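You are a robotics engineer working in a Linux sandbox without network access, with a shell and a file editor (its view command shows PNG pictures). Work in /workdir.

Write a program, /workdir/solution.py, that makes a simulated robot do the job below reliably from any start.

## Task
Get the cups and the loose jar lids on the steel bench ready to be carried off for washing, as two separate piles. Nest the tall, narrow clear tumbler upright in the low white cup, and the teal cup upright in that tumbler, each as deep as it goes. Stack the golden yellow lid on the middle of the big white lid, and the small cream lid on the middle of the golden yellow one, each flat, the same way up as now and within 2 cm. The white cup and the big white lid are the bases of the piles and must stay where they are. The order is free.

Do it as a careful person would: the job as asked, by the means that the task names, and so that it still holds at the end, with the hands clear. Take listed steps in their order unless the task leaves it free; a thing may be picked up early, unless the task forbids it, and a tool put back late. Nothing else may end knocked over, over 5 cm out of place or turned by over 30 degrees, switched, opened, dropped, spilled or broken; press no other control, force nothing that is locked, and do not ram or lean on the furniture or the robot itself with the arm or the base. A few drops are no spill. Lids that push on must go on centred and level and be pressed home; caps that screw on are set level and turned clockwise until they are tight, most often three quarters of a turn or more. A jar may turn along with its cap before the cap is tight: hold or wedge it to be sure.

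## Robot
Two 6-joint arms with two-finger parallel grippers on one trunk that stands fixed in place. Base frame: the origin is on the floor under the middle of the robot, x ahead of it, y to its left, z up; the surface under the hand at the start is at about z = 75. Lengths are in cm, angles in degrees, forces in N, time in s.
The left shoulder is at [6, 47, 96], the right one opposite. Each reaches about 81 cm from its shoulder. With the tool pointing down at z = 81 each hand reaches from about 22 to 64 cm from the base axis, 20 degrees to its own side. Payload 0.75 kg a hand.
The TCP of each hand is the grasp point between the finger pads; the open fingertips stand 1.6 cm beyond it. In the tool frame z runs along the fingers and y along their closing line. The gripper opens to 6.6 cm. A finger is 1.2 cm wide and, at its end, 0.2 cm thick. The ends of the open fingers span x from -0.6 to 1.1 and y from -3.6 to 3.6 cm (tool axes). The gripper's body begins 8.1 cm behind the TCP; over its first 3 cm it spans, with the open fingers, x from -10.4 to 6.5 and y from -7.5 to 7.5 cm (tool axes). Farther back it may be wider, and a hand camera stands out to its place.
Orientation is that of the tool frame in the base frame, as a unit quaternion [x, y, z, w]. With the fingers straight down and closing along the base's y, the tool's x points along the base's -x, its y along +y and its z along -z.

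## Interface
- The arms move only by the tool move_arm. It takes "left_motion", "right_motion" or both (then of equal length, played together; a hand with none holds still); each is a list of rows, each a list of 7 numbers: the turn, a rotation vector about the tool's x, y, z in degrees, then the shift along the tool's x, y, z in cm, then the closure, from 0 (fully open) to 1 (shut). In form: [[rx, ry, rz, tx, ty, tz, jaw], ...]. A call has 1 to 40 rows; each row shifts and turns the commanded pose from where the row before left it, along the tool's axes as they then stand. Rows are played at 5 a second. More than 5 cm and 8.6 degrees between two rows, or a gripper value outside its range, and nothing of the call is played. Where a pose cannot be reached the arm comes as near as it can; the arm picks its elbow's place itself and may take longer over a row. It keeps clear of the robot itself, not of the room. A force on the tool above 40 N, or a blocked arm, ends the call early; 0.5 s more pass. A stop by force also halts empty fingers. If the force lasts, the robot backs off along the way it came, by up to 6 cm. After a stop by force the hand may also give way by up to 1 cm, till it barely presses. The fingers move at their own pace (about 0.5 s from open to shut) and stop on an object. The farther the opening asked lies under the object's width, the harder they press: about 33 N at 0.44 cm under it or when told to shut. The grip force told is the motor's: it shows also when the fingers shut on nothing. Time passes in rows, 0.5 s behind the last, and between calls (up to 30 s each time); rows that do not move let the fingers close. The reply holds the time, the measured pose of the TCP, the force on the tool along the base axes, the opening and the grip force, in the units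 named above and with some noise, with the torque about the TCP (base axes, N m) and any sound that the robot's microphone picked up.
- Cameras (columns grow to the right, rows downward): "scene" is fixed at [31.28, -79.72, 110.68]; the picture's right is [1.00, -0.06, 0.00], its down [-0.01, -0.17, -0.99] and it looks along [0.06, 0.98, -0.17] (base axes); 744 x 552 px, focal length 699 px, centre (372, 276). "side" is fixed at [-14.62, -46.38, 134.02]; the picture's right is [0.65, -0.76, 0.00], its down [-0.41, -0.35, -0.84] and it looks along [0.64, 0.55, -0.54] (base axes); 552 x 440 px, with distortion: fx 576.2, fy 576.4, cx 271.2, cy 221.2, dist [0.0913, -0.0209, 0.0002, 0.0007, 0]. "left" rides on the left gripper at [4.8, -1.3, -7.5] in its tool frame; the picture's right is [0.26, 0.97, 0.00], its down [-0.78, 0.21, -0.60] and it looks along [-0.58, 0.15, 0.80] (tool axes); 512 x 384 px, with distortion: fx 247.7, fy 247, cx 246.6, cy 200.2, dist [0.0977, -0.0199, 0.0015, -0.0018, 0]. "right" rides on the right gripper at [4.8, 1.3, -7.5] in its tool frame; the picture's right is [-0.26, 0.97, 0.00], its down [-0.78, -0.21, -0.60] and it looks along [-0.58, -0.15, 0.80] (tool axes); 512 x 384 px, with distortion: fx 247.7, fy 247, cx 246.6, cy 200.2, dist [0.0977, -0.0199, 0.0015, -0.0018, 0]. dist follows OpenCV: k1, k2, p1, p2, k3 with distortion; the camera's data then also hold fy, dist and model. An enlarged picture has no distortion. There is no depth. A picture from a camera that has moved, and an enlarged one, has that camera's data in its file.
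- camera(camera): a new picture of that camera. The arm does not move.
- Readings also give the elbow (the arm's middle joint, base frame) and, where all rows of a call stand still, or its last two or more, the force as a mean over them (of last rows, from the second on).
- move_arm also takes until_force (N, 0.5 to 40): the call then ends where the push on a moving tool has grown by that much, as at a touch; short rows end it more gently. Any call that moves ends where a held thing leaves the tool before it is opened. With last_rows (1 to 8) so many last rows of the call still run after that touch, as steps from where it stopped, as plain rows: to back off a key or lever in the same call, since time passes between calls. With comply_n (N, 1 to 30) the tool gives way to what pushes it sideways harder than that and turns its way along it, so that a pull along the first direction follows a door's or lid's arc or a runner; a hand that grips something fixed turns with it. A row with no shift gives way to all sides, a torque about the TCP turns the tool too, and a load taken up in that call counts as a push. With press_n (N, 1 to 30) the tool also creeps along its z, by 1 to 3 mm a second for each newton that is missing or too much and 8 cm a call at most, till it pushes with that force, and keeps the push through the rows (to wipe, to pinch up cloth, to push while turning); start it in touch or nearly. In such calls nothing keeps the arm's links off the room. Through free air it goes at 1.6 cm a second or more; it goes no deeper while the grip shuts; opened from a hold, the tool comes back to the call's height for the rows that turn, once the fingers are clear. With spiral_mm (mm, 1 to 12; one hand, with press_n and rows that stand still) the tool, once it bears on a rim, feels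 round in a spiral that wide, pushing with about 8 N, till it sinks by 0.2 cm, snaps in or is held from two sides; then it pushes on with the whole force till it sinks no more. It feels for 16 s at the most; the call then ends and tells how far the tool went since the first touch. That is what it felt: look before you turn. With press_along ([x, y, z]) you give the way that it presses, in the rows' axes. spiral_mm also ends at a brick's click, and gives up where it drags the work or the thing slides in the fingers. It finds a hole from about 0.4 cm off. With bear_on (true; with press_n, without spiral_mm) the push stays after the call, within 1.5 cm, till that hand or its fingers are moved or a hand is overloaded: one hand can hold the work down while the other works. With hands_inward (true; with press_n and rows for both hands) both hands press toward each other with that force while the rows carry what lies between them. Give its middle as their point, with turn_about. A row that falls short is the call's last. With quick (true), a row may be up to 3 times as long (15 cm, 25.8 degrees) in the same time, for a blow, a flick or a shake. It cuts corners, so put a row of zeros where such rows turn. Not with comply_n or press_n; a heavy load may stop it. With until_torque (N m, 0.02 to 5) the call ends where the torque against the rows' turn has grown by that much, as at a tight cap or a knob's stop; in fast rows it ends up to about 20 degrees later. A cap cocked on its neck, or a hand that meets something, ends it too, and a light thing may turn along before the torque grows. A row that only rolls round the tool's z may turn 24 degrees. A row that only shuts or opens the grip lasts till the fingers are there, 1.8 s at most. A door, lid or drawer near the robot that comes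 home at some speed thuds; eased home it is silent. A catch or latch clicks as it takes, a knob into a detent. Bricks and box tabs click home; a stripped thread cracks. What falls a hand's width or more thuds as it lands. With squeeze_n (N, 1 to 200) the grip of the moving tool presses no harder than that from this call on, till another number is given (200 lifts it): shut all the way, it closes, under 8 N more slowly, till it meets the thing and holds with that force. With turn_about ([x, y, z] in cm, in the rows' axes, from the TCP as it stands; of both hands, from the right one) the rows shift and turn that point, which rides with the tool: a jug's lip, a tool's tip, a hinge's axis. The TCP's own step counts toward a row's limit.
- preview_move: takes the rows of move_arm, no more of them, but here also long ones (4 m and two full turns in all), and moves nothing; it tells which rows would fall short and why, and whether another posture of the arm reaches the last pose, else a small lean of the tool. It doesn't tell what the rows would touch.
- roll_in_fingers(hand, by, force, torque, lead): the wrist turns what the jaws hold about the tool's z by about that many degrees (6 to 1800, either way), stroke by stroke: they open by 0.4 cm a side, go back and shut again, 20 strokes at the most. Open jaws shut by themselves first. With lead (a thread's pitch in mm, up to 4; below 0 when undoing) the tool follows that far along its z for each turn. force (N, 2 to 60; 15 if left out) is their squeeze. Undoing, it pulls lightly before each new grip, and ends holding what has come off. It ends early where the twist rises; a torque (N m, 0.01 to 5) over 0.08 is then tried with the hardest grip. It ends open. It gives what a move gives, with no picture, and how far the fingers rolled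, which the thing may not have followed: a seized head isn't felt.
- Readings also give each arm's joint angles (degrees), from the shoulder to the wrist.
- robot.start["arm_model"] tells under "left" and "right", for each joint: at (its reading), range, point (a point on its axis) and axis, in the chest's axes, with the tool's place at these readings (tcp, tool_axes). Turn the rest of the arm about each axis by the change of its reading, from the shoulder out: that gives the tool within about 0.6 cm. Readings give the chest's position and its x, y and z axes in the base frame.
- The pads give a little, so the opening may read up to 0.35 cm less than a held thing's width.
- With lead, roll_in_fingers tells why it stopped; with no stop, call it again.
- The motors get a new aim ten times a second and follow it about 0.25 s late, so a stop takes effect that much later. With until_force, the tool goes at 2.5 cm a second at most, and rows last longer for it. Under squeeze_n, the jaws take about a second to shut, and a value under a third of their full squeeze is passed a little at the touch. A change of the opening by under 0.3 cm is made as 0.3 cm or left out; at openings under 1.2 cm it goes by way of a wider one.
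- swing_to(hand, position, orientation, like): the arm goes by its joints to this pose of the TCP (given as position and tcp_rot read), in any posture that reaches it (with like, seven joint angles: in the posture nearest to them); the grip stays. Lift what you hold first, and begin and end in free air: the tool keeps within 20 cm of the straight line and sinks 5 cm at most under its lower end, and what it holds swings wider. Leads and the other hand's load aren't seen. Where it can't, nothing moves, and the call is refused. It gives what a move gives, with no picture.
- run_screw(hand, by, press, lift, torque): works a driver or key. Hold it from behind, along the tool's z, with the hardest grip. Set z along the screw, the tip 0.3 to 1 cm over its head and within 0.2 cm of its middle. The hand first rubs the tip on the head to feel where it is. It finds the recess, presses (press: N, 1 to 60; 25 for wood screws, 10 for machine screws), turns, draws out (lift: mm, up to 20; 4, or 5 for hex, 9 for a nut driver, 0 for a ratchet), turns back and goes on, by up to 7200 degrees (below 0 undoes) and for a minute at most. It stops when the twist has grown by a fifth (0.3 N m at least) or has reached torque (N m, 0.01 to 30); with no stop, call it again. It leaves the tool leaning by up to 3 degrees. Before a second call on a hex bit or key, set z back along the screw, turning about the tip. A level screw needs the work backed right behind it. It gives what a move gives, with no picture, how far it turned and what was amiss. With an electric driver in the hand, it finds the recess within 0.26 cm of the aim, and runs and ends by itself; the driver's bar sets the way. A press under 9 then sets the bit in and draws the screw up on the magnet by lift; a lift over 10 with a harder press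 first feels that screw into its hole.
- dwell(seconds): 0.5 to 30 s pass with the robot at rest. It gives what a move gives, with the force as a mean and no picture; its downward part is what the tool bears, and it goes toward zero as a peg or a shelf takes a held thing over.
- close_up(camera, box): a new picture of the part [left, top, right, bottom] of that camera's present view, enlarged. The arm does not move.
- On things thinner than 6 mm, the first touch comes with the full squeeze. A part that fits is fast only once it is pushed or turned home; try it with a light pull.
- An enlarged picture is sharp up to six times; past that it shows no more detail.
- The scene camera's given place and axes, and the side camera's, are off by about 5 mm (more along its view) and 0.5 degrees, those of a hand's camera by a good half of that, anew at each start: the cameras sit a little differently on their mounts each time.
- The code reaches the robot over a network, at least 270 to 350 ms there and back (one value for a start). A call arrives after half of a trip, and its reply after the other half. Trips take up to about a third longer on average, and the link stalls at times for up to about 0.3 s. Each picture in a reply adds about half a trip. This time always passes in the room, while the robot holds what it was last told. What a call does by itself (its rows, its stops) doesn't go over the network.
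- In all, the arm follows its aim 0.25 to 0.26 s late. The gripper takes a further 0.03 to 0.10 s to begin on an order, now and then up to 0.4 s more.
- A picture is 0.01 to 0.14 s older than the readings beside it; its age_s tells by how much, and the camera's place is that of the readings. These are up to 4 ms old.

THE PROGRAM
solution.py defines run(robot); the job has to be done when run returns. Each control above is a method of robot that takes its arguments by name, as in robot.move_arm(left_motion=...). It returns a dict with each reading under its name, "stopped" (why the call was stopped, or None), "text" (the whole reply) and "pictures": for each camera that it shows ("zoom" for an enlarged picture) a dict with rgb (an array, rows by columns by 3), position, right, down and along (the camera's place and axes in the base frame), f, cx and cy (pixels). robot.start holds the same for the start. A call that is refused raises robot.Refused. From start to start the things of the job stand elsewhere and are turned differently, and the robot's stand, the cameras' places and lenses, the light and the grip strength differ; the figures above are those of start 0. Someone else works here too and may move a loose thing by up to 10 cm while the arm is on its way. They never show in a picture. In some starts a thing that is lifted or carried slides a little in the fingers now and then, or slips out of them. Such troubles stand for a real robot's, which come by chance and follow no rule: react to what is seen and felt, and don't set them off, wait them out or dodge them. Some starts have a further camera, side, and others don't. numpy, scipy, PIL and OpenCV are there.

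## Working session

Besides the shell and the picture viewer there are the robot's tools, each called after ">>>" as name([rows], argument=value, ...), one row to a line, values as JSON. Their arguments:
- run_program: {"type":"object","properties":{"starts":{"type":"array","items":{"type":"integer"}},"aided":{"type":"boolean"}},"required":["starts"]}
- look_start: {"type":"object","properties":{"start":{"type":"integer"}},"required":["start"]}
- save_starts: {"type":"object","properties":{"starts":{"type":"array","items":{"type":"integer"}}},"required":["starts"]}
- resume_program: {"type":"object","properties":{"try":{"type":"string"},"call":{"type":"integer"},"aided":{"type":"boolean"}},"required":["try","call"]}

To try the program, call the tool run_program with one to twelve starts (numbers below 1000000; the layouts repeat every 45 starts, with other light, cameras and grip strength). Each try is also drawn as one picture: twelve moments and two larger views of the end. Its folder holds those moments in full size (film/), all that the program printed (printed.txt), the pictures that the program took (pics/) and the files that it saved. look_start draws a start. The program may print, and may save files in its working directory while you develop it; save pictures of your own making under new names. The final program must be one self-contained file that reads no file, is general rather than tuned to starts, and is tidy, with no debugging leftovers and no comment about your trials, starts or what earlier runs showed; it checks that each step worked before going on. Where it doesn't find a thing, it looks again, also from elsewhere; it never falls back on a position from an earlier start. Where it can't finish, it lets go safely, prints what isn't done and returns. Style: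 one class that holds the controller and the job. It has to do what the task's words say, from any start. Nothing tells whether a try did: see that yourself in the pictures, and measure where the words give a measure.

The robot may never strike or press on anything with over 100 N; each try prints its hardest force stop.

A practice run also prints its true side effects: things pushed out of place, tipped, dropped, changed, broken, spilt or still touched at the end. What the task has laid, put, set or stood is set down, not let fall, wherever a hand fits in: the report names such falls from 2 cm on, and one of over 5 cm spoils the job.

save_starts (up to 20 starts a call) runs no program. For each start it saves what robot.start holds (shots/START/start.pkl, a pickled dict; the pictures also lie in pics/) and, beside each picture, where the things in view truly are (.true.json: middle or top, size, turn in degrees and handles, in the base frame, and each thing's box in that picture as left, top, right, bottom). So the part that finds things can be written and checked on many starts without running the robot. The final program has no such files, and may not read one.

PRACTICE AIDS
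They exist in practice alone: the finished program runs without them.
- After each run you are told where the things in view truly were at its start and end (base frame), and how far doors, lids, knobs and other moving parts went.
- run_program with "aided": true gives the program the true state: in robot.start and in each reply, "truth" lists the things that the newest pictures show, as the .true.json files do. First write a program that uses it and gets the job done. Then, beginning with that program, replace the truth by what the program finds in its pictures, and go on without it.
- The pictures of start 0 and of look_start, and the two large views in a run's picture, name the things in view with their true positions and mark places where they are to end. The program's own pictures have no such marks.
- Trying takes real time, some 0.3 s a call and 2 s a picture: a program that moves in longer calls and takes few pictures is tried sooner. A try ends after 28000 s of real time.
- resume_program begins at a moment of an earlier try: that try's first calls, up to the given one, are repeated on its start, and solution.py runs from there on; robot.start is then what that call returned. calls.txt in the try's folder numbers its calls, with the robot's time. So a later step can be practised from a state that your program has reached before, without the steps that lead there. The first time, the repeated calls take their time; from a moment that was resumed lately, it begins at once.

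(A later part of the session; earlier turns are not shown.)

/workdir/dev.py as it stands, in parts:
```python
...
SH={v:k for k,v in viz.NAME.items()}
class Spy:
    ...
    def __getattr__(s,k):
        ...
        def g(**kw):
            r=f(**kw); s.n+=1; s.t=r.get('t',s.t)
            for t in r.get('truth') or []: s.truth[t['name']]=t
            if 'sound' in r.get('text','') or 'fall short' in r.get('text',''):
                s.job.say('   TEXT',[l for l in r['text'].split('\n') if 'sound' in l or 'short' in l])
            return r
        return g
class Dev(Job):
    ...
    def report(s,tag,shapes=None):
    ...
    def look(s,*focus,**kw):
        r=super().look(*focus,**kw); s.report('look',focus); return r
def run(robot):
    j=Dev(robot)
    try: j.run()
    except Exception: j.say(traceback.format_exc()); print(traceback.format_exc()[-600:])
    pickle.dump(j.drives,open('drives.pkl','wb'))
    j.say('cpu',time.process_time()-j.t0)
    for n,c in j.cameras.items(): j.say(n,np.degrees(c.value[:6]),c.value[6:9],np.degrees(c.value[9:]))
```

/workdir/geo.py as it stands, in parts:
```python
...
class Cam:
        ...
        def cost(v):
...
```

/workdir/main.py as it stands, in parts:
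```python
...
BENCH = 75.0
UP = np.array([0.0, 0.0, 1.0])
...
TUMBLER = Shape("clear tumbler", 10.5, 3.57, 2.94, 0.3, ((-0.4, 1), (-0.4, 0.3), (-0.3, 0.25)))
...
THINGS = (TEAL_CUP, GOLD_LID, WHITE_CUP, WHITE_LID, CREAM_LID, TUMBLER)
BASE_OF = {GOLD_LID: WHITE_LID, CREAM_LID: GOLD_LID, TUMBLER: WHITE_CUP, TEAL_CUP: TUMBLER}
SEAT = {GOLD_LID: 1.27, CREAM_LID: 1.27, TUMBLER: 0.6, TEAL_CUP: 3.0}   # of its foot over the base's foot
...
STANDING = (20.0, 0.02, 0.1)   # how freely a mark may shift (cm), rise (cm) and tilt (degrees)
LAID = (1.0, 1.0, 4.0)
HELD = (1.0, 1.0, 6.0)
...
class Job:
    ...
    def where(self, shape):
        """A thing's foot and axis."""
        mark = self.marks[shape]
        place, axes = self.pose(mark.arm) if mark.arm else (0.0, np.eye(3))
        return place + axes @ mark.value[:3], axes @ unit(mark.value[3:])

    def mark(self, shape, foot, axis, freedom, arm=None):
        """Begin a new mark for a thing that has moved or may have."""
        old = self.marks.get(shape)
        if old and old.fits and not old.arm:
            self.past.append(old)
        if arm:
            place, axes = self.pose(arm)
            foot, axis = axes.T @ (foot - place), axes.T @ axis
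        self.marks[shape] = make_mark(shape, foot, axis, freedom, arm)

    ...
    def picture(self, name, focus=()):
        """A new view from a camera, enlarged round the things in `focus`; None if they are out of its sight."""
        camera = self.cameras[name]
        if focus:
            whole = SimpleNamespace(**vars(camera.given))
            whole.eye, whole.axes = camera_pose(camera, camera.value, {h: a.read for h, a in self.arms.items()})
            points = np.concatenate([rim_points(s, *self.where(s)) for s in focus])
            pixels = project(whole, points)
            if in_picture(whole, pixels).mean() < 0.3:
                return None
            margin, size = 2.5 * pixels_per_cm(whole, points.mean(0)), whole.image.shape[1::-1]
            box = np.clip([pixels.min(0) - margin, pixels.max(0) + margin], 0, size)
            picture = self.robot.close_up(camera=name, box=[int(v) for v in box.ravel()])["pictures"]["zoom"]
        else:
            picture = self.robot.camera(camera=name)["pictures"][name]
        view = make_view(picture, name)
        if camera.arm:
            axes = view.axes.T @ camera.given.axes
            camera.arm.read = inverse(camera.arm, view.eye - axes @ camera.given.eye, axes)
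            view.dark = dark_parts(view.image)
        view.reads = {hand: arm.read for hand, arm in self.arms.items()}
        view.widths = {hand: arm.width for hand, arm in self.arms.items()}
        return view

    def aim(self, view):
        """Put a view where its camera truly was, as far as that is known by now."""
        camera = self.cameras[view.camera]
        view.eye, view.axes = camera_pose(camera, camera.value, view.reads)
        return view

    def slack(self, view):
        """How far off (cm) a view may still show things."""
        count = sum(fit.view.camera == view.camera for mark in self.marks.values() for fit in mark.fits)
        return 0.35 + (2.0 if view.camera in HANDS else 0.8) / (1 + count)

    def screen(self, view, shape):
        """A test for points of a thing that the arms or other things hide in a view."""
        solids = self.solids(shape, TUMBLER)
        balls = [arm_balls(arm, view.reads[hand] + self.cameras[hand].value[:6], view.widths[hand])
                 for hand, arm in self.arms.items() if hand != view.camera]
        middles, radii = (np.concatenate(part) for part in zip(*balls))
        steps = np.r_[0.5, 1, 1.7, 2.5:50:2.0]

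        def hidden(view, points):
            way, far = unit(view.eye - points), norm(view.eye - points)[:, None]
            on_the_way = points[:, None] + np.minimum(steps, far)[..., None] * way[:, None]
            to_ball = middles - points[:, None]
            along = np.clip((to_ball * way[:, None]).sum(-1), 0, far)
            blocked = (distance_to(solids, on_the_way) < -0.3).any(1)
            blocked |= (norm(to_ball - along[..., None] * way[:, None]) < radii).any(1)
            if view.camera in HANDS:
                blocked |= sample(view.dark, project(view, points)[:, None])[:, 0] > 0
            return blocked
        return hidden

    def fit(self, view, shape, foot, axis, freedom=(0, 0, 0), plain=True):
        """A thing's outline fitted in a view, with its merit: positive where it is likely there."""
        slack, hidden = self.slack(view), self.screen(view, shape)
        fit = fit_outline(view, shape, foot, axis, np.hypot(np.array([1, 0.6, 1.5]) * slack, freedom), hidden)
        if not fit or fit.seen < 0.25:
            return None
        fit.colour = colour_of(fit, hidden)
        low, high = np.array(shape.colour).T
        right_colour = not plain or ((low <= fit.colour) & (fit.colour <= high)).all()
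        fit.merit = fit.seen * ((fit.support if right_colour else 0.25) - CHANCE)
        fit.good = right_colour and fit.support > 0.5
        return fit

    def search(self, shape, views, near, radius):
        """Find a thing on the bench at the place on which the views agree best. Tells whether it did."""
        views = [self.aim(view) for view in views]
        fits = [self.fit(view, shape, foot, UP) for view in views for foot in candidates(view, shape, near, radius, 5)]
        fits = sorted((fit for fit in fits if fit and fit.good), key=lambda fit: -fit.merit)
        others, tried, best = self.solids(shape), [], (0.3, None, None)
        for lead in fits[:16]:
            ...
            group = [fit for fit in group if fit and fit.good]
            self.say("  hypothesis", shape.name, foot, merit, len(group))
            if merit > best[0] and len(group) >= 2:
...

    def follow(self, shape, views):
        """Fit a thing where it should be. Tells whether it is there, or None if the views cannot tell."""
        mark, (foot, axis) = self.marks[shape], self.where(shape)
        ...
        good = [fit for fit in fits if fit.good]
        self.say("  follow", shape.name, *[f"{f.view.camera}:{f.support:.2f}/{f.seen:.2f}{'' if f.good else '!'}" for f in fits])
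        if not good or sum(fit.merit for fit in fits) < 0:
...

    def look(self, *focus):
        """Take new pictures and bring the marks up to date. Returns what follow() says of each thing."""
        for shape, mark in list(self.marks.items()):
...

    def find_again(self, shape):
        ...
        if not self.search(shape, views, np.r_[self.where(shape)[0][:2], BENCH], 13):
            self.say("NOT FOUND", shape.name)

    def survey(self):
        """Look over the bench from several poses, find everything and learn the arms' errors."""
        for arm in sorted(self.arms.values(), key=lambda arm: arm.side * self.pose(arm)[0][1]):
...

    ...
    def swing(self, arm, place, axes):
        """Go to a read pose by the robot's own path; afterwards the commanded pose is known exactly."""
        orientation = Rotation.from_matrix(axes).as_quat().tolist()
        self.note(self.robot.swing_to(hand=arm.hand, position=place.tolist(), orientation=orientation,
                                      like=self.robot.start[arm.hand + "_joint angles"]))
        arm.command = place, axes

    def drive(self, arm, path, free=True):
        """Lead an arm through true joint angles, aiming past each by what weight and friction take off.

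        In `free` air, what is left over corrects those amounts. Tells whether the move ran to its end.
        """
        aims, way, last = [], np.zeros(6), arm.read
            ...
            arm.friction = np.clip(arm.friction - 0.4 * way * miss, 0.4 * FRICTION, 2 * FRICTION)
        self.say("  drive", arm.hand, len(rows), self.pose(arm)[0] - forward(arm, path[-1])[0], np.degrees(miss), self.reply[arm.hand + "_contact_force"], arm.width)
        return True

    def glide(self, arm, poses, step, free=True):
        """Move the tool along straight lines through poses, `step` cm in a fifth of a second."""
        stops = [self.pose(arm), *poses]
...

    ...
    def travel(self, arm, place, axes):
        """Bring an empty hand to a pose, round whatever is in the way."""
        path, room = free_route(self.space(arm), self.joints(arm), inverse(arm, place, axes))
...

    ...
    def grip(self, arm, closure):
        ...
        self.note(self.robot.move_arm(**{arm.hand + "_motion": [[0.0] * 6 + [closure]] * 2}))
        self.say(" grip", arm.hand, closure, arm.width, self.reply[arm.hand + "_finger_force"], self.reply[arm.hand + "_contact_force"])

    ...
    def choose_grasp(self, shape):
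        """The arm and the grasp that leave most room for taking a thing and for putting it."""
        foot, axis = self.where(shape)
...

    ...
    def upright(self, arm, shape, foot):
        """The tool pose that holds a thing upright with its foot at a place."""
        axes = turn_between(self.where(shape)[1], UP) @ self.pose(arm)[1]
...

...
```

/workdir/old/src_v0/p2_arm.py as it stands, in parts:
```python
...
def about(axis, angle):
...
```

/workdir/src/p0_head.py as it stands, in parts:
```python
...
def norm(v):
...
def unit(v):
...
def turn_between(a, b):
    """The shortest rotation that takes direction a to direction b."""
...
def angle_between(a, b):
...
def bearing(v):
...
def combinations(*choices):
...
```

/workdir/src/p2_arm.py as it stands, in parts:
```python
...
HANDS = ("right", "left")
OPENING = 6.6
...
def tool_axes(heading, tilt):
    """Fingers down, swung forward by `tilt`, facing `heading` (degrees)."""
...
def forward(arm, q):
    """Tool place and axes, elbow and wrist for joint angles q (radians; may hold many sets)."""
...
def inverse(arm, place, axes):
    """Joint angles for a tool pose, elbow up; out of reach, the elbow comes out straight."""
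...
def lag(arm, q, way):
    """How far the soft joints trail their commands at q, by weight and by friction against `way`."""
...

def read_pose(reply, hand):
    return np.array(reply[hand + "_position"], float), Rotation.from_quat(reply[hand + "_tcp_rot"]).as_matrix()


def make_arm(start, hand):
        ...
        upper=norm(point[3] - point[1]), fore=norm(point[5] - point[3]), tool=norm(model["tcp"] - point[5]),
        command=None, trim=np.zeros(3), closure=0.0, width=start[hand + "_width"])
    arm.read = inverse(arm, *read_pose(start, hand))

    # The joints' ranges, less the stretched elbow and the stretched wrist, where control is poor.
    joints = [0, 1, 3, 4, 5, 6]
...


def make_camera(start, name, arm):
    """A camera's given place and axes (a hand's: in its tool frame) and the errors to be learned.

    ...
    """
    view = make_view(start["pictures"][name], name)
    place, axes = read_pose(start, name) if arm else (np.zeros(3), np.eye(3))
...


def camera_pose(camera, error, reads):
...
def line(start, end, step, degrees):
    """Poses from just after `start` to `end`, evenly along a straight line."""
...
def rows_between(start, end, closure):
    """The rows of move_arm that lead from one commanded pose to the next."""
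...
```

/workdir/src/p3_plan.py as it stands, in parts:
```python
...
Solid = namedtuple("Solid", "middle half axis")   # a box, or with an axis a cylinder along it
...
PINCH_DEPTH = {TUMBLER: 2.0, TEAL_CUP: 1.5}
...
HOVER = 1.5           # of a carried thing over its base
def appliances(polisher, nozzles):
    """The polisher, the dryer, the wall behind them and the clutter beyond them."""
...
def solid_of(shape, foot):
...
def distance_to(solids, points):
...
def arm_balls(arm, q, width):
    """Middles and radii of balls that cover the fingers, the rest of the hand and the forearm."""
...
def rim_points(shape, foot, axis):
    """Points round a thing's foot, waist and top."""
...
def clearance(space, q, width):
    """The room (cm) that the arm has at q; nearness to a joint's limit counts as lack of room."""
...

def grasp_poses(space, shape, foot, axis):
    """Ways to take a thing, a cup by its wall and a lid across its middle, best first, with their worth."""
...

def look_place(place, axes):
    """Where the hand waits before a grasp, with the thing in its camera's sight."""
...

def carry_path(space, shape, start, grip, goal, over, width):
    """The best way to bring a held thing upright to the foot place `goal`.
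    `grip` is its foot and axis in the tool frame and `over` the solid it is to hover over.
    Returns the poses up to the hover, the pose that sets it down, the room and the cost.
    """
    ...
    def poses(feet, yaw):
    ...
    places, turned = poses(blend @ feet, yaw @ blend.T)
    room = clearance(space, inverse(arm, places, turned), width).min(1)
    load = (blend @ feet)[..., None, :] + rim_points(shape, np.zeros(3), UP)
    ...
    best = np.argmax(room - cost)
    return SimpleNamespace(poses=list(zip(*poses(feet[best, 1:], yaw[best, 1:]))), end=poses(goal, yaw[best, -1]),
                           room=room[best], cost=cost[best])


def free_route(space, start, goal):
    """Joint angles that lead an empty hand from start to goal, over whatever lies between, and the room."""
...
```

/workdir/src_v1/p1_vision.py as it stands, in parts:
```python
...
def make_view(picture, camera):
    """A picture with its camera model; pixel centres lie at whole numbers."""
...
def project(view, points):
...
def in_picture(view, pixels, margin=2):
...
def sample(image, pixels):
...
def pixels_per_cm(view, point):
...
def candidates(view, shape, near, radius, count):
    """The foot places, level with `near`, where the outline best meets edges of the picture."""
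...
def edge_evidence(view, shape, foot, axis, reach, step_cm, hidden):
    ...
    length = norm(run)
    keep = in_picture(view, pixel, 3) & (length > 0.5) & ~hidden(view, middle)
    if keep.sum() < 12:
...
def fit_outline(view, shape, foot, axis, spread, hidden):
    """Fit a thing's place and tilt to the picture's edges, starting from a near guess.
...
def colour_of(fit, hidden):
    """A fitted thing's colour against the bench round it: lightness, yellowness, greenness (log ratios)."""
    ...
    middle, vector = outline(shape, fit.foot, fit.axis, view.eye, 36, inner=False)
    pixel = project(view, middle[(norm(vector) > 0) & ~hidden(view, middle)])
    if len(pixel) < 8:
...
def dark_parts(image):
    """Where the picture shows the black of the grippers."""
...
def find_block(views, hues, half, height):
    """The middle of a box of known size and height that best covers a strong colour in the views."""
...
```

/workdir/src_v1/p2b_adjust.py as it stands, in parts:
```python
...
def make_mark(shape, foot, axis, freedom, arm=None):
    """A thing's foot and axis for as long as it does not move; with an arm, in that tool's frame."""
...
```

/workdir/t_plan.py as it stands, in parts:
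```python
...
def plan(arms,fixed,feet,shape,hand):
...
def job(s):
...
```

```bash
cd /workdir && sed -i 's/command=None, trim/trim/' src/p2_arm.py && python3 - <<'E'
def sub(f,a,b):
    s=open(f).read(); assert s.count(a)==1,(f,a,s.count(a)); open(f,'w').write(s.replace(a,b))
sub('src/p2_arm.py','''    arm.read = inverse(arm, *read_pose(start, hand))
''','''    arm.read = inverse(arm, *read_pose(start, hand))
    arm.command = resting_command(arm)
''')
sub('src/p2_arm.py','''def read_pose(reply, hand):''','''def resting_command(arm):
    """The commanded pose that would hold an arm where it is."""
    return forward(arm, arm.read + lag(arm, arm.read, 0))[:2]


def read_pose(reply, hand):''')
sub('src/p3_plan.py','''def free_route(space, start, goal):''','''def lookout(camera, place, target):
    """The pose at a place from which a hand's camera has a target in sight, clear of its fingers."""
    axes = tool_axes(0, 0)
    for _ in range(3):
        sight = target - place - axes @ camera.given.eye
        axes = tool_axes(bearing(sight), max(angle_between(sight, -UP) - 12, 0))
    return place, axes


def free_route(space, start, goal):''')
E
cat > src/p4_job.py <<'E'


# --------------------------------------------------------------------- job

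WORK_AREA = np.array([46.0, -5.0, BENCH])
WORK_SIZE = (28, 32)
CHANCE = 0.42         # the support that an outline finds among mere clutter
TRIES = 6             # setbacks after which a thing is left undone


class Job:
    """A step that goes wrong raises RuntimeError; the job then backs off, looks anew and plans anew."""

    def __init__(self, robot):
        self.robot = robot
        self.arms = {hand: make_arm(robot.start, hand) for hand in HANDS}
        self.cameras = {name: make_camera(robot.start, name, self.arms.get(name)) for name in robot.start["pictures"]}
        self.marks = {}       # where each thing is now
        self.past = []        # where things were before; their sightings still tell the cameras' errors
        self.fixtures = []
        self.setbacks = dict.fromkeys([*THINGS, None], 0)

    def say(self, *words):   #dbg
        pass   #dbg
#dbg
    # ---- what is where

    def joints(self, arm):
        return arm.read + self.cameras[arm.hand].value[:6]

    def pose(self, arm):
        return forward(arm, self.joints(arm))[:2]

    def other(self, arm):
        return self.arms["left" if arm.hand == "right" else "right"]

    def where(self, shape):
        """A thing's foot and axis."""
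        mark = self.marks[shape]
        place, axes = self.pose(mark.arm) if mark.arm else (0.0, np.eye(3))
        return place + axes @ mark.value[:3], axes @ unit(mark.value[3:])

    def foot(self, shape):
        return self.where(shape)[0]

    def held(self):
        return next((shape for shape, mark in self.marks.items() if mark.arm), None)

    def pile(self, shape):
        """The things that share a thing's place on the bench, itself included, from the bottom up."""
        loose = [] if self.marks[shape].arm else [s for s, mark in self.marks.items() if not mark.arm]
        near = [s for s in loose if norm((self.foot(s) - self.foot(shape))[:2]) < max(s.r_top, shape.r_top)]
        return sorted(near, key=lambda s: self.foot(s)[2]) or [shape]

    def goal(self, shape):
        foot, axis = self.where(BASE_OF[shape])
        return foot + SEAT[shape] * axis

    def placed(self, shape):
        """Whether a thing is where the job wants it, and so is all beneath it."""
        if shape not in self.marks or self.marks[shape].arm:
            return False
        if shape not in BASE_OF:
            return True
        if not self.placed(BASE_OF[shape]):
            return False
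        off = self.foot(shape) - self.goal(shape)
        return norm(off[:2]) < 1.0 and abs(off[2]) < 0.6 + JAM[shape] and angle_between(self.where(shape)[1], UP) < 7

    def forget(self, shape):
        mark = self.marks.pop(shape, None)
        if mark and mark.fits and not mark.arm:
            self.past = self.past[:20] + [mark]

    def mark(self, shape, foot, axis, freedom, arm=None):
        """Begin a new mark for a thing that has moved or may have."""
        self.forget(shape)
        if arm:
            place, axes = self.pose(arm)
            foot, axis = axes.T @ (foot - place), axes.T @ axis
        self.marks[shape] = make_mark(shape, foot, axis, freedom, arm)

    def adjust(self):
        adjust(self.cameras, self.past + list(self.marks.values()))

    def solids(self, *left_out):
        return self.fixtures + [solid_of(s, self.foot(s)) for s in self.marks if s not in left_out]

    def space(self, arm, *left_out, other_joints=None):
        other = self.other(arm)
        other_joints = self.joints(other) if other_joints is None else other_joints
        return SimpleNamespace(arm=arm, offset=self.cameras[arm.hand].value[:6], solids=self.solids(*left_out),
                               other_arm=arm_balls(other, other_joints, OPENING))

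    # ---- looking

    def picture(self, name, focus=()):
        """A new view from a camera, enlarged round the things in `focus`; None if they are out of its sight."""
        camera = self.cameras[name]
        if focus:
            whole = SimpleNamespace(**vars(camera.given))
            whole.eye, whole.axes = camera_pose(camera, camera.value, {h: a.read for h, a in self.arms.items()})
            points = np.concatenate([rim_points(s, *self.where(s)) for s in focus])
            pixels = project(whole, points)
            if in_picture(whole, pixels).mean() < 0.3:
                return None
            margin, size = 2.5 * pixels_per_cm(whole, points.mean(0)), whole.image.shape[1::-1]
            box = np.clip([pixels.min(0) - margin, pixels.max(0) + margin], 0, size)
            picture = self.robot.close_up(camera=name, box=[int(v) for v in box.ravel()])["pictures"]["zoom"]
        else:
            picture = self.robot.camera(camera=name)["pictures"][name]
        view = make_view(picture, name)
        if camera.arm:
            axes = view.axes.T @ camera.given.axes
            camera.arm.read = inverse(camera.arm, view.eye - axes @ camera.given.eye, axes)
            view.dark = dark_parts(view.image)
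        view.reads = {hand: arm.read for hand, arm in self.arms.items()}
        view.widths = {hand: arm.width for hand, arm in self.arms.items()}
        return view

    def aim(self, view):
        """Put a view where its camera truly was, as far as that is known by now."""
        camera = self.cameras[view.camera]
        view.eye, view.axes = camera_pose(camera, camera.value, view.reads)
        return view

    def slack(self, view):
        """How far off (cm) a view may still show things."""
        marks = self.past + list(self.marks.values())
        count = sum(fit.view.camera == view.camera for mark in marks for fit in mark.fits)
        return 0.35 + (2.0 if view.camera in HANDS else 0.8) / (1 + count)

    def screen(self, view, shape):
        """A test for points of a thing that the arms or other things hide in a view."""
        solids, balls = self.solids(shape, TUMBLER), []
        for hand, arm in self.arms.items():
            q = view.reads[hand] + self.cameras[hand].value[:6]
            balls.append((np.linspace(arm.shoulder, forward(arm, q)[2], 6), np.full(6, 4.0)))
            if hand != view.camera:
                balls.append(arm_balls(arm, q, view.widths[hand]))
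        middles, radii = (np.concatenate(part) for part in zip(*balls))
        steps = np.r_[0.5:9:0.6, 9:50:2.0]

        def hidden(points):
            way, far = unit(view.eye - points), norm(view.eye - points)[:, None]
            on_the_way = points[:, None] + np.minimum(steps, far)[..., None] * way[:, None]
            to_ball = middles - points[:, None]
            along = np.clip((to_ball * way[:, None]).sum(-1), 0, far)
            blocked = (distance_to(solids, on_the_way) < -0.25).any(1)
            blocked |= (norm(to_ball - along[..., None] * way[:, None]) < radii).any(1)
            if view.camera in HANDS:
                blocked |= sample(view.dark, project(view, points)[:, None])[:, 0] > 0
            return blocked
        return hidden

    def fit(self, view, shape, foot, axis, freedom=(0, 0, 0)):
        """A thing's outline fitted in a view, with its merit: positive where it is likely there."""
        slack, hidden = self.slack(view), self.screen(view, shape)
        fit = fit_outline(view, shape, foot, axis, np.hypot(np.array([1, 0.6, 1.5]) * slack, freedom), hidden)
        if not fit or fit.seen < 0.25:
            return None

        # Lightness tells nothing of a thing over another, and no colour tells of a thing under another.
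        levels = [self.foot(s)[2] - foot[2] for s in self.marks
                  if s != shape and norm((self.foot(s) - foot)[:2]) < 2]
        telling = 3 if any(level > 0.2 for level in levels) else 1 if any(level < -0.2 for level in levels) else 0
        colour, (low, high) = colour_of(fit, hidden), np.array(shape.colour).T
        right_colour = ((low <= colour) & (colour <= high))[telling:].all()
        fit.merit = fit.seen * ((fit.support if right_colour else 0.25) - CHANCE)
        fit.good = right_colour and fit.support > 0.5
        return fit

    def search(self, shape, views, near, radius):
        """Find a thing on the bench at the place on which the views agree best. Tells whether it did."""
        views = [self.aim(view) for view in views]
        fits = [self.fit(view, shape, foot, UP) for view in views for foot in candidates(view, shape, near, radius, 5)]
        fits = sorted((fit for fit in fits if fit and fit.good), key=lambda fit: -fit.merit)
        others, tried, best = self.solids(shape, self.held()), [], (0.3, None, None)
        for lead in fits[:16]:
            sight = lead.middle - lead.eye
            middle = lead.eye + sight * (BENCH + shape.height / 2 - lead.eye[2]) / sight[2]
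            foot = middle - shape.height / 2 * UP
            if distance_to(others, foot + 0.5 * UP) < shape.r_foot - 1.5 or any(norm(foot - t) < 1 for t in tried):
                continue
            tried.append(foot)
            group = []
            for view in views:
                reach = 2 * (self.slack(view) + self.slack(lead.view))
                close = [fit for fit in fits
                         if fit.view is view and norm(np.cross(unit(fit.middle - view.eye), middle - view.eye)) < reach]
                group.append(close[0] if close else self.fit(view, shape, foot, UP))
            merit = sum(fit.merit for fit in group if fit)
            group = [fit for fit in group if fit and fit.good]
            self.say("  hypothesis", shape.name, foot, merit, len(group))
            if merit > best[0] and len(group) >= 2:
                best = merit, foot, group
        if best[2]:
            self.mark(shape, best[1], UP, STANDING)
            self.marks[shape].fits = best[2]
            self.adjust()
        return bool(best[2])

    def follow(self, shape, views):
        """Fit a thing where it should be. Tells whether it is there, or None if the views cannot tell."""
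        mark, (foot, axis) = self.marks[shape], self.where(shape)
        freedom = (0, 0, 0) if mark.fits else np.minimum(mark.freedom, HELD)
        fits = [fit for view in views if (fit := self.fit(self.aim(view), shape, foot, axis, freedom))]
        good = [fit for fit in fits if fit.good]
        self.say("  follow", shape.name, *[f"{f.view.camera}:{f.support:.2f}/{f.seen:.2f}{'' if f.good else '!'}" for f in fits])
        if not good or sum(fit.merit for fit in fits) < 0:
            return False if sum(fit.seen for fit in fits) > 0.8 else None
        if mark.fits:
            slopes = np.concatenate([fit.weights[:, :2] for fit in good])
            off = np.concatenate([fit.weights @ (np.r_[fit.middle - foot - shape.height / 2 * axis, 0, 0] + fit.beyond)
                                  for fit in good])
            shift = np.linalg.solve(slopes.T @ slopes + 4 * np.eye(2), slopes.T @ off)
            if norm(shift) > 0.5:
                self.say("  shifted", shape.name, shift)
                self.mark(shape, foot + np.r_[shift, 0], axis, mark.freedom)
        self.marks[shape].fits += good
        return True

    def look(self, *focus):
        """Take new pictures and bring the marks up to date. Returns what follow() says of each thing."""
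        if held := self.held():
            self.mark(held, *self.where(held), HELD, self.marks[held].arm)
        views = [self.picture(name, focus if name in HANDS else tuple(self.marks)) for name in self.cameras]
        views = [view for view in views if view]
        self.views = views   #dbg
        outermost = [s for s in self.marks if s in (self.pile(s)[0], self.pile(s)[-1])]
        there = {shape: self.follow(shape, views) for shape in outermost}
        self.adjust()
        return there

    def check(self, *focus):
        """Look, and make sure that the things in `focus` are seen and that no other has gone elsewhere."""
        for shape, seen in self.look(*focus).items():
            if shape in focus and not seen:
                raise RuntimeError(f"the {shape.name} is not seen where it should be")
            if seen is False and self.pile(shape) == [shape]:
                before = self.foot(shape)
                views = [self.picture(name) for name in self.cameras]
                if self.search(shape, views, np.r_[before[:2], BENCH], 13) and norm(self.foot(shape) - before) > 1:
                    raise RuntimeError(f"the {shape.name} has been moved")

    def find(self, shape, near):
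        """Search for a thing near a place; failing that, all over the bench and from other poses."""
        self.forget(shape)
        near, views = np.r_[near[:2], BENCH], [self.picture(name) for name in self.cameras]
        if self.search(shape, views, near, 13):
            return
        for offset in ((-16, 12, 27), (-6, 18, 30), (-20, 5, 31)):
            for arm in self.arms.values():
                if not any(mark.arm is arm for mark in self.marks.values()):
                    place = np.maximum(near + np.array(offset) * [1, arm.side, 1], [22, -np.inf, 0])
                    pose = lookout(self.cameras[arm.hand], place, near)
                    if self.route(arm, pose)[1] > 2:
                        self.travel(arm, pose)
                        views.append(self.picture(arm.hand))
                        self.travel(arm, self.post(arm, near, near))
            if self.search(shape, views, WORK_AREA, WORK_SIZE):
                return
        self.say("NOT FOUND", shape.name)

    def survey(self):
        """Look over the bench from several poses, find everything and learn the arms' errors."""
        for arm in sorted(self.arms.values(), key=lambda arm: arm.side * self.pose(arm)[0][1]):
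            place, axes = self.pose(arm)
            self.glide(arm, [(np.r_[place[:2], max(place[2], 110)], axes)], 4)
            self.swing(arm, np.array([27, 20 * arm.side, 110.0]), tool_axes(-30 * arm.side, 0))
        views = [self.picture(name) for name in self.cameras]
        for arm in self.arms.values():
            for x, y, z, heading, tilt in ((40, 12, 105, 70, 5), (30, 17, 103, -8, 8), (27, 26, 108, 45, 20)):
                self.glide(arm, [(np.array([x, y * arm.side, z]), tool_axes(-heading * arm.side, tilt))], 4)
                views.append(self.picture(arm.hand))
        for shape in THINGS:
            self.search(shape, views, WORK_AREA, WORK_SIZE)
        polisher = find_block([self.aim(view) for view in views], (-15, 14), (8.5, 8.5, 9), BENCH + 10.5)
        nozzles = find_block(views, (18, 36), (4, 8, 3), BENCH + 19)
        if polisher is None or nozzles is None:
            raise RuntimeError("the appliances next to the cups are not seen")
        self.fixtures = appliances(polisher, nozzles)
        for shape, mark in self.marks.items():
            fits = [self.fit(view, shape, *self.where(shape)) for view in views]
            mark.fits = [fit for fit in fits if fit and fit.good] or mark.fits
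        self.adjust()
        self.views = views   #dbg
        for shape in THINGS:
            if shape not in self.marks:
                self.find(shape, WORK_AREA)

    # ---- moving

    def note(self, reply):
        """Take in the readings after a move."""
        self.reply = reply   #dbg
        for hand, arm in self.arms.items():
            arm.read, arm.width = inverse(arm, *read_pose(reply, hand)), reply[hand + "_width"]
        if reply["stopped"]:
            self.say("STOPPED", reply["text"][:400].replace("\n", " | "))
            raise RuntimeError(f"a move was stopped: {reply['stopped']}")

    def swing(self, arm, place, axes):
        """Go to a read pose by the robot's own path; afterwards the commanded pose is known exactly."""
        orientation = Rotation.from_matrix(axes).as_quat().tolist()
        self.note(self.robot.swing_to(hand=arm.hand, position=place.tolist(), orientation=orientation,
                                      like=self.robot.start[arm.hand + "_joint angles"]))
        arm.command, arm.trim = (place, axes), np.zeros(3)

    def drive(self, arm, path, free=True):
        """Lead an arm through true joint angles, aiming past each by what weight and friction take off.

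        In `free` air, what the move misses by corrects the next.
        """
        aims, way, last = [], np.zeros(6), arm.read
        for q in path - self.cameras[arm.hand].value[:6]:
            turning = np.abs(q - last) > np.radians(0.08)
            way, last = np.where(turning, np.sign(q - last), way), np.where(turning, q, last)
            aims.append(q + lag(arm, q, way))
        rows = []
        for aim in aims + [aims[-1], aims[-1], q + lag(arm, q, 0)]:
            place, axes = forward(arm, aim)[:2]
            rows += rows_between(arm.command, (place + arm.trim, axes), arm.closure)
            arm.command = place + arm.trim, axes
        try:
            for first in range(0, len(rows), 40):
                self.note(self.robot.move_arm(**{arm.hand + "_motion": rows[first:first + 40]}))
        except (RuntimeError, self.robot.Refused):
            arm.command = resting_command(arm)
            raise
        miss = forward(arm, arm.read)[0] - forward(arm, q)[0]
        self.say("  drive", arm.hand, len(rows), miss, arm.trim, self.reply[arm.hand + "_contact_force"], arm.width)
        if norm(miss) > 3:
            raise RuntimeError(f"the {arm.hand} hand did not get where it was sent")
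        if free:
            arm.trim = arm.trim - 0.3 * miss

    def glide(self, arm, poses, step, free=True):
        """Move the tool along straight lines through poses, `step` cm in a fifth of a second."""
        stops = [self.pose(arm), *poses]
        legs = [inverse(arm, *line(a, b, step, 2 * step + 1)) for a, b in zip(stops, stops[1:])]
        self.drive(arm, np.concatenate(legs), free)

    def settle(self, arm, pose, step):
        """Glide to a pose and correct until the readings put the tool there."""
        for _ in range(4):
            self.glide(arm, [pose], step)
            if norm(self.pose(arm)[0] - pose[0]) < 0.2:
                break

    def lift(self, arm, height):
        place, axes = self.pose(arm)
        self.glide(arm, [(place + height * UP, axes)], 0.6)

    def route(self, arm, pose):
        return free_route(self.space(arm), self.joints(arm), inverse(arm, *pose))

    def travel(self, arm, pose):
        """Bring an empty hand to a pose, round whatever is in the way."""
        if norm(self.pose(arm)[0] - pose[0]) < 0.5 and np.allclose(self.pose(arm)[1], pose[1], atol=0.02):
            return
        path, room = self.route(arm, pose)
        self.say(" travel", arm.hand, pose[0], room)
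        if room < min(0.0, clearance(self.space(arm), self.joints(arm), OPENING)):
            raise RuntimeError(f"the {arm.hand} hand has no free way")
        self.drive(arm, path)

    def post(self, arm, beside, target):
        """A pose, well to the arm's own side of a place, from which its hand watches a target."""
        place = np.array([28, arm.side * np.clip(arm.side * beside[1] + 30, 14, 34), 107])
        return lookout(self.cameras[arm.hand], place, target)

    def set_fingers(self, arm, closure):
        arm.closure = closure
        self.note(self.robot.move_arm(**{arm.hand + "_motion": [[0.0] * 6 + [closure]] * 2}))
        self.say(" grip", arm.hand, closure, arm.width, self.reply[arm.hand + "_finger_force"], self.reply[arm.hand + "_contact_force"])

    def loosen(self, arm):
        self.set_fingers(arm, max(0.0, 1 - (arm.width + 1.7) / OPENING))

    def withdraw(self, arm):
        """Take the loosened fingers straight up, then open them and stand back."""
        place, axes = self.pose(arm)
        self.lift(arm, 3)
        arm.closure = 0.0
        self.glide(arm, [(look_place(place, axes), axes)], 1.5)

    # ---- taking and putting

    def carry_plan(self, arm, shape, start, grip, other_joints=None):
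        base = BASE_OF[shape]
        space = self.space(arm, shape, *self.pile(base), other_joints=other_joints)
        return carry_path(space, shape, start, grip, self.goal(shape), solid_of(base, self.foot(base)))

    def choose_grasp(self, shape):
        """The arm and the grasp that leave most room for taking a thing and for putting it."""
        (foot, axis), goal, best = self.where(shape), self.goal(shape), None
        for arm in self.arms.values():
            post = self.post(self.other(arm), (foot + goal) / 2, (foot + 4 * goal) / 5 + 0.8 * shape.height * UP)
            watcher = inverse(self.other(arm), *post)
            for grasp in grasp_poses(self.space(arm, *self.pile(shape), other_joints=watcher), shape, foot, axis)[:25]:
                if best and grasp.room - grasp.cost <= best.worth:
                    break
                grip = grasp.axes.T @ (foot - grasp.place), grasp.axes.T @ axis
                start = grasp.place + self.rise(shape) * UP, grasp.axes
                carry = self.carry_plan(arm, shape, start, grip, watcher)
                grasp.arm, grasp.post, grasp.room = arm, post, min(grasp.room, carry.room)
                grasp.worth = grasp.room - grasp.cost - carry.cost
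                if not best or grasp.worth > best.worth:
                    best = grasp
        if best.room < 0:
            raise RuntimeError(f"there is no room to take the {shape.name}")
        return best

    def rise(self, shape):
        """How far a thing has to be lifted to be clear of what it stands on or in."""
        tops = [self.foot(s)[2] + s.height for s in self.pile(shape) if s != shape]
        return max([2.0] + [top + HOVER - self.foot(shape)[2] for top in tops])

    def require_grip(self, arm, shape):
        if not grips(arm, shape):
            raise RuntimeError(f"the {shape.name} is not in the fingers")

    def grip(self, arm, shape):
        self.set_fingers(arm, 1.0)
        self.require_grip(arm, shape)
        self.mark(shape, *self.where(shape), HELD, arm)

    def take(self, shape):
        """Grip a thing and lift it clear."""
        foot, rise, grasp = self.foot(shape), self.rise(shape), self.choose_grasp(shape)
        arm, axes = grasp.arm, grasp.axes
        self.say("TAKE", shape.name, arm.hand, grasp.room, bearing(-axes[:, 0]), angle_between(axes[:, 2], -UP), axes.T @ (foot - grasp.place))
        self.travel(self.other(arm), grasp.post)
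        self.travel(arm, (look_place(grasp.place, axes), axes))
        for height, step in ((2.5, 1.5), (0, 0.75)):
            self.check(shape)
            shift = self.foot(shape) - foot
            if norm(shift) > 1.0:
                raise RuntimeError(f"the {shape.name} has been moved")
            move = (grasp.place + shift + (height + PINCH_DEPTH.get(shape, 0) / 2 * bool(height)) * UP, axes)
            self.settle(arm, move, step)
        self.grip(arm, shape)
        self.lift(arm, rise)
        self.require_grip(arm, shape)
        self.check(shape)

    def upright(self, arm, shape, foot, yaw=0.0):
        """The tool pose that holds a thing upright with its foot at a place."""
        axes = about(2, np.radians(yaw)) @ turn_between(self.where(shape)[1], UP) @ self.pose(arm)[1]
        return foot - axes @ self.marks[shape].value[:3], axes

    def release(self, arm, shape, foot, freedom):
        """Lower a held thing to a foot place and let it go."""
        self.glide(arm, [self.upright(arm, shape, foot)], 0.6, free=False)
        self.require_grip(arm, shape)
        self.loosen(arm)
        self.mark(shape, foot, UP, freedom)

    def put(self, shape):
        """Carry a held thing to its base, line it up and set it down."""
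        arm, base, grip = self.marks[shape].arm, BASE_OF[shape], self.marks[shape].value
        carry = self.carry_plan(arm, shape, self.pose(arm), (grip[:3], unit(grip[3:])))
        self.say("PUT", shape.name, carry.room, carry.cost)
        if carry.room < 0:
            self.set_aside(shape)
            raise RuntimeError(f"there is no room to put the {shape.name} with this grasp")
        self.glide(arm, carry.poses, 1.5)
        for _ in range(4):
            self.require_grip(arm, shape)
            self.check(shape, base)
            hover = np.r_[self.goal(shape)[:2], self.foot(base)[2] + base.height + 0.8]
            off = self.foot(shape) - hover
            self.say(" off", off)
            self.settle(arm, self.upright(arm, shape, hover), 0.5)
            if norm(off[:2]) < 0.4:
                break
        else:
            raise RuntimeError(f"the {shape.name} does not line up with its base")
        self.release(arm, shape, self.goal(shape) + JAM[shape] * UP, LAID)
        if JAM[shape]:
            self.seat(arm, shape)
        self.withdraw(arm)
        self.check(shape)
        if not self.placed(shape):
            raise RuntimeError(f"the {shape.name} does not sit as it should")

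    def seat(self, arm, shape):
        """While a cup has caught high in its base, lift it a little, turn it and let it in again."""
        for _ in range(3):
            before = self.foot(shape)
            self.mark(shape, before - 0.5 * JAM[shape] * UP, UP, LAID)
            seen = self.look(shape)[shape]
            height = (self.foot(shape) - self.goal(shape))[2]
            self.say(" seat", height)
            if not seen or height < 0.45 or not self.placed(shape):
                return
            self.lift(arm, min(0.0, self.foot(shape)[2] - before[2]))
            self.grip(arm, shape)
            loose = self.goal(shape) + (JAM[shape] + 0.8) * UP
            space = self.space(arm, *self.pile(BASE_OF[shape]), shape)
            turned = max((self.upright(arm, shape, loose, yaw) for yaw in (18, -18)),
                         key=lambda pose: clearance(space, inverse(arm, *pose), OPENING))
            self.glide(arm, [self.upright(arm, shape, loose), turned], 0.6, free=False)
            self.release(arm, shape, self.goal(shape) + JAM[shape] * UP, LAID)

    def set_aside(self, shape):
        """Stand a held thing on the nearest free spot of the bench."""
        arm, grip, space = self.marks[shape].arm, self.marks[shape].value, self.space(self.marks[shape].arm, shape)
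        spots = np.array(combinations(np.arange(-16, 17, 2.0), np.arange(-16, 17, 2.0), 0)).T + WORK_AREA
        spots = spots[distance_to(space.solids, spots + UP) > shape.r_top + 2]
        spots = spots[np.argsort(norm(spots - self.foot(shape)))[:40:2]]
        plans = [carry_path(space, shape, self.pose(arm), (grip[:3], unit(grip[3:])), spot, Solid(spot, np.zeros(3), 2))
                 for spot in spots]
        best = np.argmax([min(plan.room, 2) - 0.02 * rank for rank, plan in enumerate(plans)])
        self.say("ASIDE", shape.name, spots[best], plans[best].room)
        self.glide(arm, plans[best].poses, 1.5)
        self.look(shape)
        self.release(arm, shape, spots[best], STANDING)
        self.withdraw(arm)
        self.check(shape)

    # ---- the whole

    def recover(self):
        """After a setback: let go of what is not properly held, back off, and find everything anew."""
        if (shape := self.held()) and not grips(self.marks[shape].arm, shape):
            over_base = norm((self.foot(shape) - self.goal(shape))[:2]) < 2.5
            level = self.goal(shape)[2] if over_base else BENCH
            self.mark(shape, np.r_[self.foot(shape)[:2], level], UP, LAID if over_base else STANDING)
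        for arm in self.arms.values():
            if any(mark.arm is arm for mark in self.marks.values()):
                self.lift(arm, np.clip(self.foot(BASE_OF[self.held()])[2] + 12 - self.foot(self.held())[2], 0, 1.5))
            elif self.pose(arm)[0][2] < 100:
                if arm.closure:
                    self.loosen(arm)
                self.withdraw(arm)
                self.swing(arm, *resting_command(arm))
        there = self.look()
        for shape in THINGS:
            if shape not in self.marks:
                self.find(shape, WORK_AREA)
            elif there.get(shape) is False and not self.marks[shape].arm and self.pile(shape)[-1] == shape:
                self.find(shape, self.foot(shape))

    def next_thing(self):
        """The first thing that is not in place yet and can be put there."""
        ready = (shape for shape, base in BASE_OF.items() if shape in self.marks and self.placed(base))
        return next((shape for shape in ready if not self.placed(shape) and self.setbacks[shape] < TRIES), None)

    def step(self):
        """Do the next thing that is to be done. Tells whether there was none."""
        shape, held = self.next_thing(), self.held()
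        if held:
            self.put(held) if held == shape else self.set_aside(held)
        elif shape:
            self.take(self.pile(shape)[-1])
        else:
            for arm in self.arms.values():
                self.travel(arm, self.post(arm, WORK_AREA, WORK_AREA))
            self.check(*[s for s in self.marks if self.pile(s)[-1] == s])
        return not (shape or held or self.next_thing())

    def run(self):
        upset = False
        while self.setbacks[None] < 3:
            try:
                if not self.fixtures:
                    self.survey()
                elif upset:
                    self.recover()
                upset = False
                if self.step():
                    break
            except (RuntimeError, self.robot.Refused) as trouble:
                print(f"Setback: {trouble}.")
                self.say("SETBACK", trouble)
                self.setbacks[self.next_thing()] += 1
                upset = True
        for shape, base in BASE_OF.items():
            if not self.placed(shape):
                print(f"Not done: the {shape.name} is not in place on the {base.name}.")


def run(robot):
    Job(robot).run()
E
python3 - <<'E'
def sub(f,a,b):
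    s=open(f).read(); assert s.count(a)==1,(f,a,s.count(a)); open(f,'w').write(s.replace(a,b))
f='/workdir/src/p3_plan.py'
sub(f,'def carry_path(space, shape, start, grip, goal, over, width):','def carry_path(space, shape, start, grip, goal, over):')
sub(f,'''    Returns the poses up to the hover, the pose that sets it down, the room and the cost.''','''    Returns the poses up to the hover, the room and the cost.''')
sub(f,'''    room = clearance(space, inverse(arm, places, turned), width).min(1)''','''    room = clearance(space, inverse(arm, places, turned), grip_width(shape)).min(1)''')
sub(f,'''    return SimpleNamespace(poses=list(zip(*poses(feet[best, 1:], yaw[best, 1:]))), end=poses(goal, yaw[best, -1]),
                           room=room[best], cost=cost[best])''','''    return SimpleNamespace(poses=list(zip(*poses(feet[best, 1:], yaw[best, 1:]))), room=room[best], cost=cost[best])''')
sub(f,'''def grasp_poses(space''','''def grip_width(shape):
    return shape.wall or 2 * shape.r_top


def grips(arm, shape):
    """Whether the shut fingers stand as far apart as they do on this thing."""
    return arm.closure == 1 and arm.width > 0.08 and abs(arm.width - grip_width(shape)) < 0.6


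def grasp_poses(space''')
f='/workdir/src/p1_vision.py'
sub(f,'(length > 0.5) & ~hidden(view, middle)','(length > 0.5) & ~hidden(middle)')
sub(f,'(norm(vector) > 0) & ~hidden(view, middle)','(norm(vector) > 0) & ~hidden(middle)')
f='/workdir/src/p4_job.py'
sub(f,'''        for height, step in ((2.5, 1.5), (0, 0.75)):''','''        for height, step in ((1.5 + PINCH_DEPTH.get(shape, shape.height), 1.5), (0, 0.75)):''')
sub(f,'''            move = (grasp.place + shift + (height + PINCH_DEPTH.get(shape, 0) / 2 * bool(height)) * UP, axes)
            self.settle(arm, move, step)''','''            self.settle(arm, (grasp.place + shift + height * UP, axes), step)''')
f='/workdir/dev.py'
sub(f,"""    pickle.dump(j.drives,open('drives.pkl','wb'))\n""","")
sub(f,"""            if 'sound' in r.get('text','') or 'fall short' in r.get('text',''):
                s.job.say('   TEXT',[l for l in r['text'].split('\\n') if 'sound' in l or 'short' in l])""","""            odd=[l for l in r.get('text','').split('\\n') if any(w in l for w in ('sound','short','heard','thud'))]
            if odd: s.job.say('TEXT',odd)""")
sub(f,"r=super().look(*focus,**kw); s.report('look',focus); return r","r=super().look(*focus,**kw); s.report('look',focus); s.say('  there',{k.name:v for k,v in r.items() if not v}); return r\n    def find(s,shape,near):\n        super().find(shape,near); s.say('FIND',shape.name,s.foot(shape) if shape in s.marks else None,s.spy.truth.get(SH[shape]))")
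E
python3 build.py && python3 -c "import main" && cat t_plan.py | head -40
```

```text
import sys,time
from tools_common import *
from viz import *
from main import *
from multiprocessing import Pool
np.set_printoptions(precision=1,suppress=True,linewidth=200)
def plan(arms,fixed,feet,shape,hand):
    arm=arms[hand]; other=arms['left' if hand=='right' else 'right']; base=BASE_OF[shape]
    oq=inverse(other,np.array([28,other.side*30,108.]),tool_axes(-other.side*60,25))
    def space(*skip): return SimpleNamespace(arm=arm,offset=np.zeros(6),other_arm=arm_balls(other,oq,6.6),solids=fixed+[solid_of(s,f) for s,f in feet.items() if s not in skip])
    pile=[base]+([BASE_OF[base]] if base in BASE_OF else [])
    best=None
    for n,g in enumerate(grasp_poses(space(shape),shape,feet[shape],UP)[:40]):
        if best and g.room-g.cost<=best[0]: break
        grip=g.axes.T@(feet[shape]-g.place),g.axes.T@UP
        c=carry_path(space(shape,*pile),shape,(g.place,g.axes),grip,feet[base]+SEAT[shape]*UP,solid_of(base,feet[base]),0.5 if shape.wall else 5.6)
        w=min(g.room,c.room)-g.cost-c.cost
        if not best or w>best[0]: best=(w,g,c,n)
    return best
def job(s):
    st,th=load(s)
    if any(n not in th for n in NAME): return f'{s} missing'
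    feet={sh:np.array(th[n]['centre'][:2]+[75.]) for n,sh in NAME.items()}
    off=feet[GOLD_LID]-[44,0,75]; fixed=appliances(off+[58,19,85],off+[54.5,-42,94.5])
    arms={h:make_arm(st,h) for h in HANDS}; o=f'{s:2d} '; t=time.time()
    for shape in BASE_OF:
        bs={h:plan(arms,fixed,feet,shape,h) for h in (HANDS if not shape.wall else ['right'])}
        h=max(bs,key=lambda h:bs[h][0]); w,g,c,n=bs[h]
        o+='| %s %s room %.1f/%.1f t%2.0f h%4.0f z%2.0f '%(shape.name[:3],h[0],g.room,c.room,angle_between(-g.axes[:,2],UP),bearing(-g.axes[:,0]),c.poses[0][0][2]-g.place[2])
        feet[shape]=feet[BASE_OF[shape]]+SEAT[shape]*UP
    return o+'%.0fs'%(time.time()-t)
if __name__=='__main__':
    with Pool(2) as P: print('\n'.join(P.map(job,range(30),1)))
```

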